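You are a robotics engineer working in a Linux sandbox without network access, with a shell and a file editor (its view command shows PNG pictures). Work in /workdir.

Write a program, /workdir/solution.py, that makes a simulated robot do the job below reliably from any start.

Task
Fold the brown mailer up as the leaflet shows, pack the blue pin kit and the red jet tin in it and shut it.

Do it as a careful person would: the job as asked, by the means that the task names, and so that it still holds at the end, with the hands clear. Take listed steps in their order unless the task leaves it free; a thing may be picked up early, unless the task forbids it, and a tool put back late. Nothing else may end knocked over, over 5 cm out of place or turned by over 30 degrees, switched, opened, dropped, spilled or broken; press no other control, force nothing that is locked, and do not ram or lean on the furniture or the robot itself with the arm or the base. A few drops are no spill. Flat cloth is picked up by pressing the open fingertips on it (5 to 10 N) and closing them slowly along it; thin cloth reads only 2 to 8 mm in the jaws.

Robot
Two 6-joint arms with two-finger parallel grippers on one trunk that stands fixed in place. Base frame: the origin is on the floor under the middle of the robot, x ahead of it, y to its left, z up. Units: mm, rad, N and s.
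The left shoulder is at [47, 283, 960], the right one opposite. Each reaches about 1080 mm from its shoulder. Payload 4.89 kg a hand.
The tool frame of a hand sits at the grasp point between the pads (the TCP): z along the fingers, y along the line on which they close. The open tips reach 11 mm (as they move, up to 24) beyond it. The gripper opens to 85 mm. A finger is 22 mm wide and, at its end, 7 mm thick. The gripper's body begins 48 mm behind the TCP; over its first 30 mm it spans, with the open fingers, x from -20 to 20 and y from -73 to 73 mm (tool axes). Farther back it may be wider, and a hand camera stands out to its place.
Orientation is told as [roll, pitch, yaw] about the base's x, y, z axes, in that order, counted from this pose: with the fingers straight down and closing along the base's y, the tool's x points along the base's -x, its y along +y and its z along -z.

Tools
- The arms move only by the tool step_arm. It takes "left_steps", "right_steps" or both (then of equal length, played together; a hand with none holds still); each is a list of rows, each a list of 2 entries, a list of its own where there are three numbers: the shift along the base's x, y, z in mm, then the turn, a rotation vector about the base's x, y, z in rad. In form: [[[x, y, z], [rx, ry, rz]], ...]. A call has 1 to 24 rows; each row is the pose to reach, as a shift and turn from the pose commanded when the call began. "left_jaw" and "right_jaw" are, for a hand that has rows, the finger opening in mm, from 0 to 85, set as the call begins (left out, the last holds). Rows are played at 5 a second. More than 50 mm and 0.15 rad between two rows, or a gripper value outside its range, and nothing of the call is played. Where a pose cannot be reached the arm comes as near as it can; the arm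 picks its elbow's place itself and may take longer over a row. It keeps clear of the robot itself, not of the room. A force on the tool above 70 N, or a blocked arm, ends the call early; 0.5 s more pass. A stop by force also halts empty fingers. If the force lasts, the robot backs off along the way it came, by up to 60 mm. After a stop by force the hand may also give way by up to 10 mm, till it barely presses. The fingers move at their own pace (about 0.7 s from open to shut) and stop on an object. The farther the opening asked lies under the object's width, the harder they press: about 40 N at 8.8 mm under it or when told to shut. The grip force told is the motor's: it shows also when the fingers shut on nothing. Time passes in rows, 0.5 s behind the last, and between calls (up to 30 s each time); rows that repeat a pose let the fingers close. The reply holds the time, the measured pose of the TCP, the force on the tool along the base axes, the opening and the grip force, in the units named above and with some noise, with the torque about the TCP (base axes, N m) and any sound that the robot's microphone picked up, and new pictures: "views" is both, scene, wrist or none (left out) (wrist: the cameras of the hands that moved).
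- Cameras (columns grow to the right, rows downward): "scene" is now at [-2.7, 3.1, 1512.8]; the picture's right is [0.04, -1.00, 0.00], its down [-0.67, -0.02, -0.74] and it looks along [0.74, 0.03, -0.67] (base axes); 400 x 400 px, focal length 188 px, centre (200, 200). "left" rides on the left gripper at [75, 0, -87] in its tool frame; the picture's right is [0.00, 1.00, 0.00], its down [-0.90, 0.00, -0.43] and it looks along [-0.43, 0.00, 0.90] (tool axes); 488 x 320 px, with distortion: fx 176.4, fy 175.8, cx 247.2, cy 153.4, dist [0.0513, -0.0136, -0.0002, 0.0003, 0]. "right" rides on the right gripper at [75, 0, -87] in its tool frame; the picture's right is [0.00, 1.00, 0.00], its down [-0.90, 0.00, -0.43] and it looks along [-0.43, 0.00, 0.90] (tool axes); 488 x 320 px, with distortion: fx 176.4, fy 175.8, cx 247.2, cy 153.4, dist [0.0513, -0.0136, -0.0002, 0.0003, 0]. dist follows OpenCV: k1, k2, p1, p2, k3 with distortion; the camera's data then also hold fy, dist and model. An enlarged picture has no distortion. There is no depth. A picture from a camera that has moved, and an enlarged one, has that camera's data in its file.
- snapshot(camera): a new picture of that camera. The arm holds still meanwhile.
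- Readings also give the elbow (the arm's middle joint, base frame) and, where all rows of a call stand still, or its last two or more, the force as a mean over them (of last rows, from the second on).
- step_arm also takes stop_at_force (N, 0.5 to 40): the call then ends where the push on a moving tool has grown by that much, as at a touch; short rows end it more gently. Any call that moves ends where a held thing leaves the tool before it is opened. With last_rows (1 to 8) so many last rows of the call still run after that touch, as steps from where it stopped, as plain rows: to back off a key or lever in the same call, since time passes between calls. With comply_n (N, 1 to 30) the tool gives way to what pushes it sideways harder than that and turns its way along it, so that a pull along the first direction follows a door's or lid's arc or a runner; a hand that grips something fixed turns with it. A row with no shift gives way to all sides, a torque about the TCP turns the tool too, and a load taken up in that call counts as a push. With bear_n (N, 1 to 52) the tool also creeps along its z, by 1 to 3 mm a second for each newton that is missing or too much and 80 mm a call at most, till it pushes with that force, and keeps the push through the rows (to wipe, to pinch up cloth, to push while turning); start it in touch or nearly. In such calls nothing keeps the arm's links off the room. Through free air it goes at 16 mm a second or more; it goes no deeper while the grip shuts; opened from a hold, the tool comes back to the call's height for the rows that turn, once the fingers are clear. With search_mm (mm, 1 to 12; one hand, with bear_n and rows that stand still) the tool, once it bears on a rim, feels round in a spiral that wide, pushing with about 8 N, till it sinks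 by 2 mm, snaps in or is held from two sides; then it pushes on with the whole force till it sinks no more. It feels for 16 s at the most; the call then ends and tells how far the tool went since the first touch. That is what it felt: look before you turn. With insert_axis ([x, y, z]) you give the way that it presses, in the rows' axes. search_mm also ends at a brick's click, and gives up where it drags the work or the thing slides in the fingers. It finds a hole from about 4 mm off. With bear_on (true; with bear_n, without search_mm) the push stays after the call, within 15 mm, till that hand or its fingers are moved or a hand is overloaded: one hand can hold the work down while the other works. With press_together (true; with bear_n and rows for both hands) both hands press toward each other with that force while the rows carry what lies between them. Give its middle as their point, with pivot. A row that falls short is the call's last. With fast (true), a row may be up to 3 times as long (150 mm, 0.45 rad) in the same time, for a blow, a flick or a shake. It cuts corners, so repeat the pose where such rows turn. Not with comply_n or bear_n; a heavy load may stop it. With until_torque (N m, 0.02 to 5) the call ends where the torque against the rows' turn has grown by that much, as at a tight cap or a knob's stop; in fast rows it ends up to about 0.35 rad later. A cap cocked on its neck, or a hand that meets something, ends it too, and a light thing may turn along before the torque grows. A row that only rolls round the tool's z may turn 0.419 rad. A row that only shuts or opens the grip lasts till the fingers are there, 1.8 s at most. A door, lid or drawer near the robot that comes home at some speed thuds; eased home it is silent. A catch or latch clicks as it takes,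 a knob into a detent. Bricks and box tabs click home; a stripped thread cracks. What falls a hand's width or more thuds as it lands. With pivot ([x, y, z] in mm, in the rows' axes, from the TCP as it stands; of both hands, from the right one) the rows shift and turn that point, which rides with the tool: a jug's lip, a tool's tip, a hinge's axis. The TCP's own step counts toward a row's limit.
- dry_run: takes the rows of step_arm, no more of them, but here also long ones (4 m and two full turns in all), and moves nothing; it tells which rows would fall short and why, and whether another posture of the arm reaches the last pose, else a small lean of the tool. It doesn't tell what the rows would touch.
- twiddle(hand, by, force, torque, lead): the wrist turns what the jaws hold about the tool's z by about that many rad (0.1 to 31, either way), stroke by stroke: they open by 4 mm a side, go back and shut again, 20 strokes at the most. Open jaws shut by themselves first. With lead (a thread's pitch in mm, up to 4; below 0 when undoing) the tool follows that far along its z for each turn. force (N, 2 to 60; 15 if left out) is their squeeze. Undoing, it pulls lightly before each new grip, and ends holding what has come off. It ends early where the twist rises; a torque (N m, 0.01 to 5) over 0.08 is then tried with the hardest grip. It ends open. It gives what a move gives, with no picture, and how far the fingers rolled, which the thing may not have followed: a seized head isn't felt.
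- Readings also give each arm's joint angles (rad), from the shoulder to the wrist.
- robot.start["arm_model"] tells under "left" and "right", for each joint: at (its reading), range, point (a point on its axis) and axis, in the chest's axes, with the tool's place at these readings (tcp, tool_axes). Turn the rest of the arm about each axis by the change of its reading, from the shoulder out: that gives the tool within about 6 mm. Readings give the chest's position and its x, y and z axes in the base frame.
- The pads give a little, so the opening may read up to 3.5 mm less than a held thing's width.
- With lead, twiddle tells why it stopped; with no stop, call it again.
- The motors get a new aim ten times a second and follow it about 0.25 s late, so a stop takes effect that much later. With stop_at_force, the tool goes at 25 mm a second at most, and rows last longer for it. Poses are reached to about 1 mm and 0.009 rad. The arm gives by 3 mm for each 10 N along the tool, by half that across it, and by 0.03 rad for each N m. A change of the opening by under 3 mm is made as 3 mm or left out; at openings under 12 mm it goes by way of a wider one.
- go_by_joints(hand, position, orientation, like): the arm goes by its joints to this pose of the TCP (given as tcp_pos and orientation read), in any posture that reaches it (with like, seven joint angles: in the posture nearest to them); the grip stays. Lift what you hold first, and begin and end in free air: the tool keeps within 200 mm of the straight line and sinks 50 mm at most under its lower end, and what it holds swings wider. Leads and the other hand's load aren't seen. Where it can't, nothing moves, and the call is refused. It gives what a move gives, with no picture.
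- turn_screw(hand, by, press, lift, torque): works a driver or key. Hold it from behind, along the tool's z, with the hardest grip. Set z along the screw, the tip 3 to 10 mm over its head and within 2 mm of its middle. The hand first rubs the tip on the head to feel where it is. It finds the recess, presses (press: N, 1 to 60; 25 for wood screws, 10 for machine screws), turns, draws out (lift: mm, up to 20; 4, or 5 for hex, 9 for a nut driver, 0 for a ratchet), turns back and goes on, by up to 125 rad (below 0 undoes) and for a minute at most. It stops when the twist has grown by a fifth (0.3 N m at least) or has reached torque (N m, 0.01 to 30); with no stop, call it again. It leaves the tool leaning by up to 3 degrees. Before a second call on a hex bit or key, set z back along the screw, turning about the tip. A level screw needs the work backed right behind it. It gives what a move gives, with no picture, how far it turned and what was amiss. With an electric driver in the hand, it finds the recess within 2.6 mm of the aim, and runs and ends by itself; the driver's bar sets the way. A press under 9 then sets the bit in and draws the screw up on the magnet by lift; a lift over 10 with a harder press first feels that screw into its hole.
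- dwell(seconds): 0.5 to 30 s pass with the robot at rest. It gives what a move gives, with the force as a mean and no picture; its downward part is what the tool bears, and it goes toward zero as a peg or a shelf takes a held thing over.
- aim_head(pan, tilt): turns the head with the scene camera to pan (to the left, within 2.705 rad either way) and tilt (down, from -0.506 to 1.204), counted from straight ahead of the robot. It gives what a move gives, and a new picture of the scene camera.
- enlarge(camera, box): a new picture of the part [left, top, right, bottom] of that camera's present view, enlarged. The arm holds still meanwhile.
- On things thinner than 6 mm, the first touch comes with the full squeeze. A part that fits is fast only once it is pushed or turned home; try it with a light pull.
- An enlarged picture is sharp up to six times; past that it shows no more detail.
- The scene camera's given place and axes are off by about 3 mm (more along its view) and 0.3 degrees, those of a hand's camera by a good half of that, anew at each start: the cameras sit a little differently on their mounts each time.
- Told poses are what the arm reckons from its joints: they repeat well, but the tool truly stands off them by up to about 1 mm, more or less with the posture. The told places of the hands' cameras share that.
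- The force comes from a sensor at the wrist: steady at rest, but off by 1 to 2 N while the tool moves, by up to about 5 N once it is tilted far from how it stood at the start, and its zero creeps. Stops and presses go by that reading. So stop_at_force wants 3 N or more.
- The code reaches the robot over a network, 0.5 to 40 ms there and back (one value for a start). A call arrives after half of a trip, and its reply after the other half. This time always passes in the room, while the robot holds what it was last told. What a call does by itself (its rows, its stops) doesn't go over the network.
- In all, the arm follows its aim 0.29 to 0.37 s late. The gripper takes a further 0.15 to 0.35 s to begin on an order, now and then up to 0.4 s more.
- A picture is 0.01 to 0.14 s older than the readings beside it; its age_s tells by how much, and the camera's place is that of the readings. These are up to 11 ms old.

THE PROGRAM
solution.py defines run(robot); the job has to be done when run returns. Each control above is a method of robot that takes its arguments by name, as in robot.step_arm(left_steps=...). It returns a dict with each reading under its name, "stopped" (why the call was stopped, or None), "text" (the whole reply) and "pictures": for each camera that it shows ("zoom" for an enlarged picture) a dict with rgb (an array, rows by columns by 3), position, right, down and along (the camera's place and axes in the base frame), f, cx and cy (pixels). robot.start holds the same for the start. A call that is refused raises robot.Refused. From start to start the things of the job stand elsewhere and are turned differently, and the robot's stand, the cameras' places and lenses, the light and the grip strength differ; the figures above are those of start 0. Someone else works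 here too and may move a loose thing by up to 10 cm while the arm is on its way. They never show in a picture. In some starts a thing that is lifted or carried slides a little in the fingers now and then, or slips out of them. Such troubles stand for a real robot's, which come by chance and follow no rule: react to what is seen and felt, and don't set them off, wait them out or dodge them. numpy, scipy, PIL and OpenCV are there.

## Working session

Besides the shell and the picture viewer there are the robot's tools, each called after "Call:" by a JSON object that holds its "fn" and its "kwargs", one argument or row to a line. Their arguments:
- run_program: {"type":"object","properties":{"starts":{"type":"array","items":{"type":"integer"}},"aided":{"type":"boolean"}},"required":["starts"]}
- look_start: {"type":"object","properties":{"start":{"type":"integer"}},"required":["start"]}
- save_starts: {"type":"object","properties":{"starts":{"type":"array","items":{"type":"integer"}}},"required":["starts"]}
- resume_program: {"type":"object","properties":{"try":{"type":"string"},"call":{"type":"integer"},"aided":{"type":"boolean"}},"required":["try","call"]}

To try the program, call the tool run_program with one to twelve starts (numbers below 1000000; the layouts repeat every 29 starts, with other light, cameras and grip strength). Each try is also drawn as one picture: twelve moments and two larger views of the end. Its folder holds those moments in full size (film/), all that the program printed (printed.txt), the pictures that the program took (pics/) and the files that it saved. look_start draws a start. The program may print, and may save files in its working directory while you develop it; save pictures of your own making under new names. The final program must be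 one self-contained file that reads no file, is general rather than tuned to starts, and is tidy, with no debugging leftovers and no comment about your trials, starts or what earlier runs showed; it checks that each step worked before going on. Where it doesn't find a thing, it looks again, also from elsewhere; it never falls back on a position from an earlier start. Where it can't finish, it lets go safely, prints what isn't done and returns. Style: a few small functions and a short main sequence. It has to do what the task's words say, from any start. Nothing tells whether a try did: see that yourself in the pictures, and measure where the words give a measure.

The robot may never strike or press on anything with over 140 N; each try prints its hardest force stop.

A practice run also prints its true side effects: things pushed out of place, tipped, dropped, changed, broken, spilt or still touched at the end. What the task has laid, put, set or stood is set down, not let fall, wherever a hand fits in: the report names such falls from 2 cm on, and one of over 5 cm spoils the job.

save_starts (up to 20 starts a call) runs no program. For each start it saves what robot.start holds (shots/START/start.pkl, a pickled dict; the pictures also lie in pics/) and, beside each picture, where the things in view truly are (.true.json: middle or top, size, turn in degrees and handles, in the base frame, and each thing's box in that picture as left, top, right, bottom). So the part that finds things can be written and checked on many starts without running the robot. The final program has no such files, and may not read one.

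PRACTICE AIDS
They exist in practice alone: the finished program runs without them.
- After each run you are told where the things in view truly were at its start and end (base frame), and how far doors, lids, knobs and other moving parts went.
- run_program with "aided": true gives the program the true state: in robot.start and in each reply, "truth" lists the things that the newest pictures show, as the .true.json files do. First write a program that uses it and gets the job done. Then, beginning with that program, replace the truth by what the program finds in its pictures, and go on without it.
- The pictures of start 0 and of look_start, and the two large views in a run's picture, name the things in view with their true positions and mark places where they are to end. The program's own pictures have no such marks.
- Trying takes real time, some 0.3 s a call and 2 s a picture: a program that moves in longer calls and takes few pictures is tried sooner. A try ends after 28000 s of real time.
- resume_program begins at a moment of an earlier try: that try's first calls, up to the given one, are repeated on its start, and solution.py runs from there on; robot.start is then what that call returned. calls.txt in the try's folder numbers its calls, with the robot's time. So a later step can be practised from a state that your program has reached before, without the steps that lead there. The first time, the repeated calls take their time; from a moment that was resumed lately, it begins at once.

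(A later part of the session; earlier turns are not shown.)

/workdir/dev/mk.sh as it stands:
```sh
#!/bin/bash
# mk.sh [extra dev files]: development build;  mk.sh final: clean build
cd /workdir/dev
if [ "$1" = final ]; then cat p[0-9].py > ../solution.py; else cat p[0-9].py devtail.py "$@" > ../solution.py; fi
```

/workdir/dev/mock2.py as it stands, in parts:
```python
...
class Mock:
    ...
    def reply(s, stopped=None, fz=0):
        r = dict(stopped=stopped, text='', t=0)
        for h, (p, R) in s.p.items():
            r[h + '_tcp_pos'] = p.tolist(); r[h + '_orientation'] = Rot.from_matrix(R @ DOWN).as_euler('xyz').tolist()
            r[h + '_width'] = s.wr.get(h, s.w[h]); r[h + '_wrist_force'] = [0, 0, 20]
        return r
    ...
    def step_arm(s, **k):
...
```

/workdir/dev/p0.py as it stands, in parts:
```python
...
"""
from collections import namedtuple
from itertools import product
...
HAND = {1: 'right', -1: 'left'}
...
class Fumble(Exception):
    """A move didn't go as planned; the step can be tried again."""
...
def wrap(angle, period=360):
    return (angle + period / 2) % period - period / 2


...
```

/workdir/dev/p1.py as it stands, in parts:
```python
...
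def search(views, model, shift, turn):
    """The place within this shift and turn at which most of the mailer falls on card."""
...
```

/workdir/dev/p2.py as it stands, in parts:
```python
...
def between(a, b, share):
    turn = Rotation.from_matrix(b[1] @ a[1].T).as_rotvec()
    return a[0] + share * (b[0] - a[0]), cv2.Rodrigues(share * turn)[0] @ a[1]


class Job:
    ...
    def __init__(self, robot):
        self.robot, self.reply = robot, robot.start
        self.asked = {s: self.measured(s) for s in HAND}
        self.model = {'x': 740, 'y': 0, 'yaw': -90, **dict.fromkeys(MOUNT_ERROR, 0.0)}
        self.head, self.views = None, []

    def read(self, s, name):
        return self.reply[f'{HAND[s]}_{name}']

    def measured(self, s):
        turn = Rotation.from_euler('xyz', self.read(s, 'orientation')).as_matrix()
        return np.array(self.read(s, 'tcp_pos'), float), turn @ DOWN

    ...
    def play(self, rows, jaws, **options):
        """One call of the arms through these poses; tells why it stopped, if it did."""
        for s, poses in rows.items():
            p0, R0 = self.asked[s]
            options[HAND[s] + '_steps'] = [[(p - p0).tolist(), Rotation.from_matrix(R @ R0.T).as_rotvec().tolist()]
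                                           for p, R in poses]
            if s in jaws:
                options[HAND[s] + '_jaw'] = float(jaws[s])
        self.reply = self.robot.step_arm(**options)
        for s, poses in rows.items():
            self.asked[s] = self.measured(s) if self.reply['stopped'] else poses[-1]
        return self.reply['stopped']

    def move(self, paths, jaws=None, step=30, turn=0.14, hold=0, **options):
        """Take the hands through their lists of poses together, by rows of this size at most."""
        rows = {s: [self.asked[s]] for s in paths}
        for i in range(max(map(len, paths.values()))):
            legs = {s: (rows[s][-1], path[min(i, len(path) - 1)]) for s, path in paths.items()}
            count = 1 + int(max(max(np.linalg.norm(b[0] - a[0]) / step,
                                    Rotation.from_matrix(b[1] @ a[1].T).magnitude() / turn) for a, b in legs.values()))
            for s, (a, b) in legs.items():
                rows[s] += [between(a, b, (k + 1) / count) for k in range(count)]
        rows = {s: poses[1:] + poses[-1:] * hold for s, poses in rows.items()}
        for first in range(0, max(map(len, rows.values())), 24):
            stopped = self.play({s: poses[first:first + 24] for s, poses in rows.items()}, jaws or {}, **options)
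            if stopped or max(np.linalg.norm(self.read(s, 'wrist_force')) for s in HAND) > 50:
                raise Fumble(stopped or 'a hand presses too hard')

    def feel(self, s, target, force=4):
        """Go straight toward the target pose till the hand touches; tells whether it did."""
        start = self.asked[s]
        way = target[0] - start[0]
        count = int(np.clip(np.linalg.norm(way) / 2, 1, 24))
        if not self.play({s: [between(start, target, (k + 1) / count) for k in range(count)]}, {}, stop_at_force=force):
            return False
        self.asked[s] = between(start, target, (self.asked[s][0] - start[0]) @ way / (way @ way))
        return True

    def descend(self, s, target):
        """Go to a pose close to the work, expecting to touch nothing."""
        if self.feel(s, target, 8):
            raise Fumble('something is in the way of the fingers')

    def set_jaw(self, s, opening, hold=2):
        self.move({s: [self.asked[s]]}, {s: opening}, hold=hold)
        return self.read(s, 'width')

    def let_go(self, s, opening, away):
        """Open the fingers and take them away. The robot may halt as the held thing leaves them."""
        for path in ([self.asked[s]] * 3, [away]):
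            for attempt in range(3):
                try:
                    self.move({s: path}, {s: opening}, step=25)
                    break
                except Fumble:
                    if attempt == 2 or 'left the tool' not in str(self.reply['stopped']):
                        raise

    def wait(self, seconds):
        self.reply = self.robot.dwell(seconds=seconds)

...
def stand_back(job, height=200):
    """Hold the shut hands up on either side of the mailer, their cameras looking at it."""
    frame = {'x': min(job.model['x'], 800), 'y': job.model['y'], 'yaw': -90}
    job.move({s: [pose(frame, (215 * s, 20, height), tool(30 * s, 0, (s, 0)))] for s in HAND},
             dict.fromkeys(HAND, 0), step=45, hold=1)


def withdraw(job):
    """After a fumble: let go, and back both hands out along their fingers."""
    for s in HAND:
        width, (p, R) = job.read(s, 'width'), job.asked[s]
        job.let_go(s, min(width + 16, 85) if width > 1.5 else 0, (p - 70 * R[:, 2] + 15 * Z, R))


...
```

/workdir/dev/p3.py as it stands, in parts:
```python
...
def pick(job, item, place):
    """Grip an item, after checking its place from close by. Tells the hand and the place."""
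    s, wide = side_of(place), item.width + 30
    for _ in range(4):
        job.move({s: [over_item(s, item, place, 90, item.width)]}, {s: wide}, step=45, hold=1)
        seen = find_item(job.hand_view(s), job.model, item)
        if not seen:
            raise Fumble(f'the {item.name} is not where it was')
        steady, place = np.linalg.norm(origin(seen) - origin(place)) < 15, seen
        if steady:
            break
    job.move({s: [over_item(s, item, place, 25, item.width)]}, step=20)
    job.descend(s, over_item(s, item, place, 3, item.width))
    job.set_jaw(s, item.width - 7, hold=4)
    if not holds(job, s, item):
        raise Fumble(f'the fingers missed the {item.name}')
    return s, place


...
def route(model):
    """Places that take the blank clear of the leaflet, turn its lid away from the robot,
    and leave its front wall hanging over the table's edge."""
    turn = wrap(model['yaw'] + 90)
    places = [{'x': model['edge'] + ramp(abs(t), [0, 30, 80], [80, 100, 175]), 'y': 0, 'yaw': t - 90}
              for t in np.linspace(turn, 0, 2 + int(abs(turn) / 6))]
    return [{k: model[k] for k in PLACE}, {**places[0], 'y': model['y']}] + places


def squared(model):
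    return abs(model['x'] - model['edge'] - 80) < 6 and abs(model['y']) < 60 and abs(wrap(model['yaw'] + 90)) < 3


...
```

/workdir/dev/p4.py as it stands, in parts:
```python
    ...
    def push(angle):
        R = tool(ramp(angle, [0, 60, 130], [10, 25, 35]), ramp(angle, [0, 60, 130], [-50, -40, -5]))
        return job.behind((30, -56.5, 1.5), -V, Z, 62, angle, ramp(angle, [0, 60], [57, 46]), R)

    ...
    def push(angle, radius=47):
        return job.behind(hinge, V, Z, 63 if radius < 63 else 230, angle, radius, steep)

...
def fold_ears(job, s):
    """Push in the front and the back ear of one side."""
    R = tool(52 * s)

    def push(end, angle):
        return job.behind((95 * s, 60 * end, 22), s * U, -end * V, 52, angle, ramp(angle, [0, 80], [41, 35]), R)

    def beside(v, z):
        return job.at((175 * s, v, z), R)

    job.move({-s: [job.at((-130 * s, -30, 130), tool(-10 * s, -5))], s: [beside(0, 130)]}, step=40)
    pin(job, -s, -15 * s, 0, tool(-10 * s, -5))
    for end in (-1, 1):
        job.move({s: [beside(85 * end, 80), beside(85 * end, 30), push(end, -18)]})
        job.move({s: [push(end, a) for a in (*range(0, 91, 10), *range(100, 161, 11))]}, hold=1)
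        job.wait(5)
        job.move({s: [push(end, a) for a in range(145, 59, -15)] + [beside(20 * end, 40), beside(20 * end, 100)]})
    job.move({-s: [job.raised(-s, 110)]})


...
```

```bash
cd /workdir && awk '$1>=193 && $1<=300' runs/033_start2/log.txt | grep -v "LOOK" | cut -c1-150 | sed 's/<attempt:838//; s/:[0-9]*</</'
```

```text
194 428 pick<pack:737 l[-343.2,160.5,97.3]w80  
196 430 pick<pack:737 l[-338.7,160.3,32.5]w80  
197 433 feel<descend:364 l[-338.3,160.1,10.8]w80  
198 435 set_jaw<pick:482 l[-338.2,159.9,3.0]w50  
199 438 pack:743 l[-12.3,3.6,85.0]w50  
200 440 pack:747 l[-12.2,4.1,34.5]w50  
201 443 feel<set_down:490 l[-12.7,3.2,14.8]w50   stopped in row 12 (left hand): 
202 444 set_down<pack:748 l[-12.3,3.1,15.1]w50  
203 445 let_go<set_down:492 l[-12.2,3.1,16.8]w58  
204 446 let_go<set_down:492 l[-12.5,3.0,102.3]w58  
205 448 pack:749 l[-161.6,-30.9,144.9]w58  
206 452 stand_back<look:425 l[-215.2,23.7,200.1]w0 r[214.3,16.5,200.3]w0  
210 457 make_room:729 l[36.9,3.7,50.5]w0  
211 461 feel<descend:364 l[36.7,3.5,9.9]w0  
212 464 make_room:731 l[-4.4,3.5,110.1]w0  
213 466 make_room:732 l[-150.5,-30.4,129.7]w0  
214 469 stand_back<look:425 l[-215.1,23.5,200.1]w0 r[214.6,16.4,200.3]w0  
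220 473 pick<pack:737  r[312.0,131.5,99.2]w82 
222 474 pick<pack:737  r[314.2,134.8,34.0]w82 
223 477 feel<descend:364  r[314.0,134.9,11.8]w82 
224 480 set_jaw<pick:482  r[314.0,134.9,3.5]w52 
225 483 pack:743  r[19.6,4.1,85.9]w52 
226 484 pack:747  r[19.6,4.3,35.1]w52 
227 488 feel<set_down:490  r[19.5,3.8,12.2]w52  stopped in row 14 (right hand): 
228 488 set_down<pack:748  r[19.6,3.8,13.0]w52 
229 490 let_go<set_down:492  r[19.6,3.4,14.9]w60 
230 492 let_go<set_down:492  r[19.6,3.6,100.2]w60 
231 493 pack:749  r[160.9,-30.0,145.0]w60 
232 496 stand_back<look:425 l[-215.1,23.4,200.2]w0 r[214.8,16.0,200.3]w0  
236 499 take_flap<fold_wing:783 l[14.4,59.2,245.1]w50  
237 505 feel<descend:364 l[13.9,58.3,199.0]w50  
238 507 set_jaw<take_flap:772 l[14.4,58.2,195.6]w3  
239 510 fold_wing:784  r[123.6,85.5,128.6]w0 
240 515 fold_wing:785  r[53.0,30.5,128.4]w0 
241 519 wait<fold_wing:786  
242 522 fold_wing:787  r[173.9,9.7,135.1]w0 
243 523 let_go<fold_wing:788 l[14.7,58.7,196.3]w30  
244 524 let_go<fold_wing:788 l[14.4,59.4,264.8]w30  
245 526 fold_wing:789 l[-190.4,-1.1,265.4]w30  
246 530 stand_back<look:425 l[-215.4,23.6,200.3]w0 r[215.1,16.2,200.1]w0  
250 533 take_flap<fold_wing:783  r[-15.4,59.0,244.8]w50 
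251 538 feel<descend:364  r[-15.2,59.2,199.1]w50 
252 541 set_jaw<take_flap:772  r[-15.8,59.3,195.7]w3 
253 544 fold_wing:784 l[-123.9,85.4,128.0]w0  
254 548 fold_wing:785 l[-54.3,29.9,128.2]w0  
255 553 wait<fold_wing:786  
256 556 fold_wing:787 l[-175.4,9.1,135.6]w0  
257 557 let_go<fold_wing:788  r[-15.4,58.8,196.3]w30 
258 559 let_go<fold_wing:788  r[-14.9,59.7,264.9]w30 
259 561 fold_wing:789  r[189.8,-0.1,265.3]w30 
260 564 stand_back<look:425 l[-214.6,23.2,200.1]w0 r[215.4,16.6,200.2]w0  
264 567 pin<hold_tray:793 l[-102.2,-0.7,110.2]w0  
265 571 feel<descend:364 l[-102.0,-0.6,73.8]w0  
266 573 pin<hold_tray:793 l[-101.9,-0.6,62.3]w0L[-1,-3,11]  
267 576 take_flap<bend_flap:798 L[0,-2,11] r[-15.1,59.1,245.3]w50 
268 581 feel<descend:364 L[0,-2,10] r[-14.3,58.4,199.1]w50 
269 583 set_jaw<take_flap:772 L[0,-2,10] r[-14.9,58.8,196.2]w3 
270 587 bend_flap:799 L[1,2,9] r[-14.9,35.6,175.2]w3 
271 591 wait<bend_flap:800 L[0,1,10] 
272 593 bend_flap:801 L[0,1,10] r[-14.9,41.1,189.3]w3 
273 596 let_go<bend_flap:802 L[0,0,9] r[-14.4,39.2,189.6]w30 
274 597 let_go<bend_flap:802 L[-1,1,9] r[-15.4,-6.5,230.1]w30 
275 599 bend_flap:803 l[-102.2,-0.9,97.4]w0 r[169.5,-10.2,250.9]w30  
276 601 stand_back<look:425 l[-215.2,25.1,200.6]w0 r[215.3,14.4,199.7]w0  
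280 604 pin<hold_tray:793 l[-102.3,-1.0,110.3]w0  
281 608 feel<descend:364 l[-102.1,-0.3,74.5]w0  
282 610 pin<hold_tray:793 l[-101.9,-0.5,62.3]w0L[2,-3,11]  
283 613 shut:817 L[-1,-3,12] r[-0.1,74.4,237.2]w74 
284 615 shut:818 L[0,-3,11] r[-0.0,74.7,197.1]w74 
285 619 shut:819 L[0,-3,11] r[-0.2,-23.9,114.6]w75 
286 620 shut:822 L[0,-2,11] r[-0.7,-29.9,111.0]w65 
287 622 shut:822 L[0,-2,11] r[-0.4,-28.4,109.0]w62 
288 623 shut:822 L[0,-2,11] r[-0.5,-26.5,106.4]w58 
289 624 shut:822 L[0,-2,11] r[-0.4,-24.1,105.8]w54 
290 626 shut:822 L[0,-1,11] r[-0.3,-21.6,104.4]w49 
291 627 shut:822 L[0,-1,11] r[0.0,-19.4,104.0]w45 
292 629 shut:823 L[0,-1,11] r[-0.2,-28.3,84.8]w44 
293 632 shut:825 L[-1,-1,11] r[-0.8,-44.9,62.8]w44R[1,1,5] 
294 638 wait<shut:828 L[0,-1,11] R[1,1,4]
295 639 shut:829 l[-102.3,-0.8,107.5]w0 r[-0.6,-45.0,111.5]w44  
296 641 stand_back<look:425 l[-214.6,25.9,200.5]w0 r[214.7,13.7,199.6]w0  
```

```bash
cd /workdir/dev && python3 - <<'E'
def sub(f,*pairs):
    s=open(f).read()
    for a,b in pairs:
        assert s.count(a)==1,(f,a,s.count(a))
        s=s.replace(a,b)
    open(f,'w').write(s)
s=open('p2.py').read()
a=s.index("        self.reply = self.robot.step_arm(**options)"); b=s.index("    def descend(")
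new='''        self.reply = self.robot.step_arm(**options)
        stopped = self.reply['stopped']
        self.asked.update({s: self.measured(s) for s in HAND} if stopped else {s: rows[s][-1] for s in rows})
        return stopped

    def move(self, paths, jaws=None, step=30, turn=0.14, hold=0):
        """Take the hands through their lists of poses together, by rows of this size at most."""
        rows = {s: [self.asked[s]] for s in paths}
        for i in range(max(map(len, paths.values()))):
            legs = {s: (rows[s][-1], path[min(i, len(path) - 1)]) for s, path in paths.items()}
            count = 1 + int(max(max(np.linalg.norm(b[0] - a[0]) / step,
                                    Rotation.from_matrix(b[1] @ a[1].T).magnitude() / turn) for a, b in legs.values()))
            for s, (a, b) in legs.items():
                rows[s] += [between(a, b, (k + 1) / count) for k in range(count)]
        rows = {s: poses[1:] + poses[-1:] * hold for s, poses in rows.items()}
        for first in range(0, max(map(len, rows.values())), 24):
            stopped = self.play({s: poses[first:first + 24] for s, poses in rows.items()}, jaws or {})
            shifted = re.search(r'row (\\d+).*left the tool', stopped or '')
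            if shifted and not self.load:
                # The robot also halts when card merely shifts between the fingers.
                rest = {s: poses[first + int(shifted[1]):] or poses[-1:] for s, poses in rows.items()}
                return self.move(rest, jaws, step, turn)
            if stopped or max(np.linalg.norm(self.read(s, 'wrist_force')) for s in HAND) > 50:
                raise Fumble(stopped or 'a hand presses too hard')

    def feel(self, s, target, force=4):
        """Go straight toward the target pose till the hand touches; tells whether it did."""
        start = self.asked[s]
        way = target[0] - start[0]
        count = int(np.clip(np.linalg.norm(way) / 2, 1, 24))
        stopped = self.play({s: [between(start, target, (k + 1) / count) for k in range(count)]}, {},
                            stop_at_force=force)
        self.asked[s] = between(start, target, (self.measured(s)[0] - start[0]) @ way / (way @ way))
        return bool(stopped)

'''
s=s[:a]+new+s[b:]
a=s.index("    def let_go("); b=s.index("    def wait(")
s=s[:a]+'''    def let_go(self, s, opening, away):
        self.load = None
        self.set_jaw(s, opening)
        self.move({s: [away]}, step=25)

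'''+s[b:]
open('p2.py','w').write(s)
sub('p2.py',("self.head, self.views = None, []","self.head, self.views, self.load = None, [], None"),
("""             dict.fromkeys(HAND, 0), step=45, hold=1)
""","""             dict.fromkeys(HAND, 0), step=45, hold=1)
    job.asked = {s: between(job.asked[s], job.measured(s), 0.5) for s in HAND}
"""),
('''    """After a fumble: let go, and back both hands out along their fingers."""
    for s in HAND:
''','''    """After a fumble: let go, and back the hands out along their fingers, the one that holds card last."""
    for s in sorted(HAND, key=lambda s: 1.5 < job.read(s, 'width') < 6):
'''))
sub('p0.py',("from collections import namedtuple","import re\nfrom collections import namedtuple"))
sub('p3.py',("""        raise Fumble(f'the fingers missed the {item.name}')
""","""        raise Fumble(f'the fingers missed the {item.name}')
    job.load = item
"""),
("[0, 30, 80], [80, 100, 175])","[0, 30, 80], [77, 100, 175])"),
("abs(model['x'] - model['edge'] - 80) < 6 and abs(model['y']) < 60 and abs(wrap(model['yaw'] + 90)) < 3","abs(model['x'] - model['edge'] - 79) < 9 and abs(model['y']) < 40 and abs(wrap(model['yaw'] + 90)) < 4"))
sub('p4.py',("[beside(85 * end, 80), beside(85 * end, 30), push(end, -18)]","[beside(102 * end, 80), beside(102 * end, 30), push(end, -38)]"),
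("(*range(0, 91, 10), *range(100, 161, 11))","(*range(-20, 91, 10), *range(100, 161, 11))"))
open('sub.py','w').write('''def sub(f,*pairs):
    s=open(f).read()
    for a,b in pairs:
        assert s.count(a)==1,(f,a,s.count(a))
        s=s.replace(a,b)
    open(f,'w').write(s)
''')
E
./mk.sh; python3 mock2.py all 0 2>&1 | tail -12
```

```text
0 214 shut:819<attempt:840 | reach=-5 right row8 [ 0.3  1.2  0.   1.1  1.5 -1.2]; elbow=3 right
0 215 shut:820<attempt:840 | elbow=25 right
0 calls 226 time 23 633 
low |y| 100 140 x-edge -122..339 z 10
low |y| 140 180 x-edge -43..338 z 9
low |y| 180 220 x-edge -30..336 z 2
low |y| 220 260 x-edge 58..335 z 3
low |y| 260 300 x-edge 60..96 z 9
low |y| 300 340 x-edge 64..192 z 11
low |y| 340 380 x-edge 66..155 z 11
low |y| 380 420 x-edge 161..209 z 11
low |y| 420 460 x-edge 188..210 z 11
```

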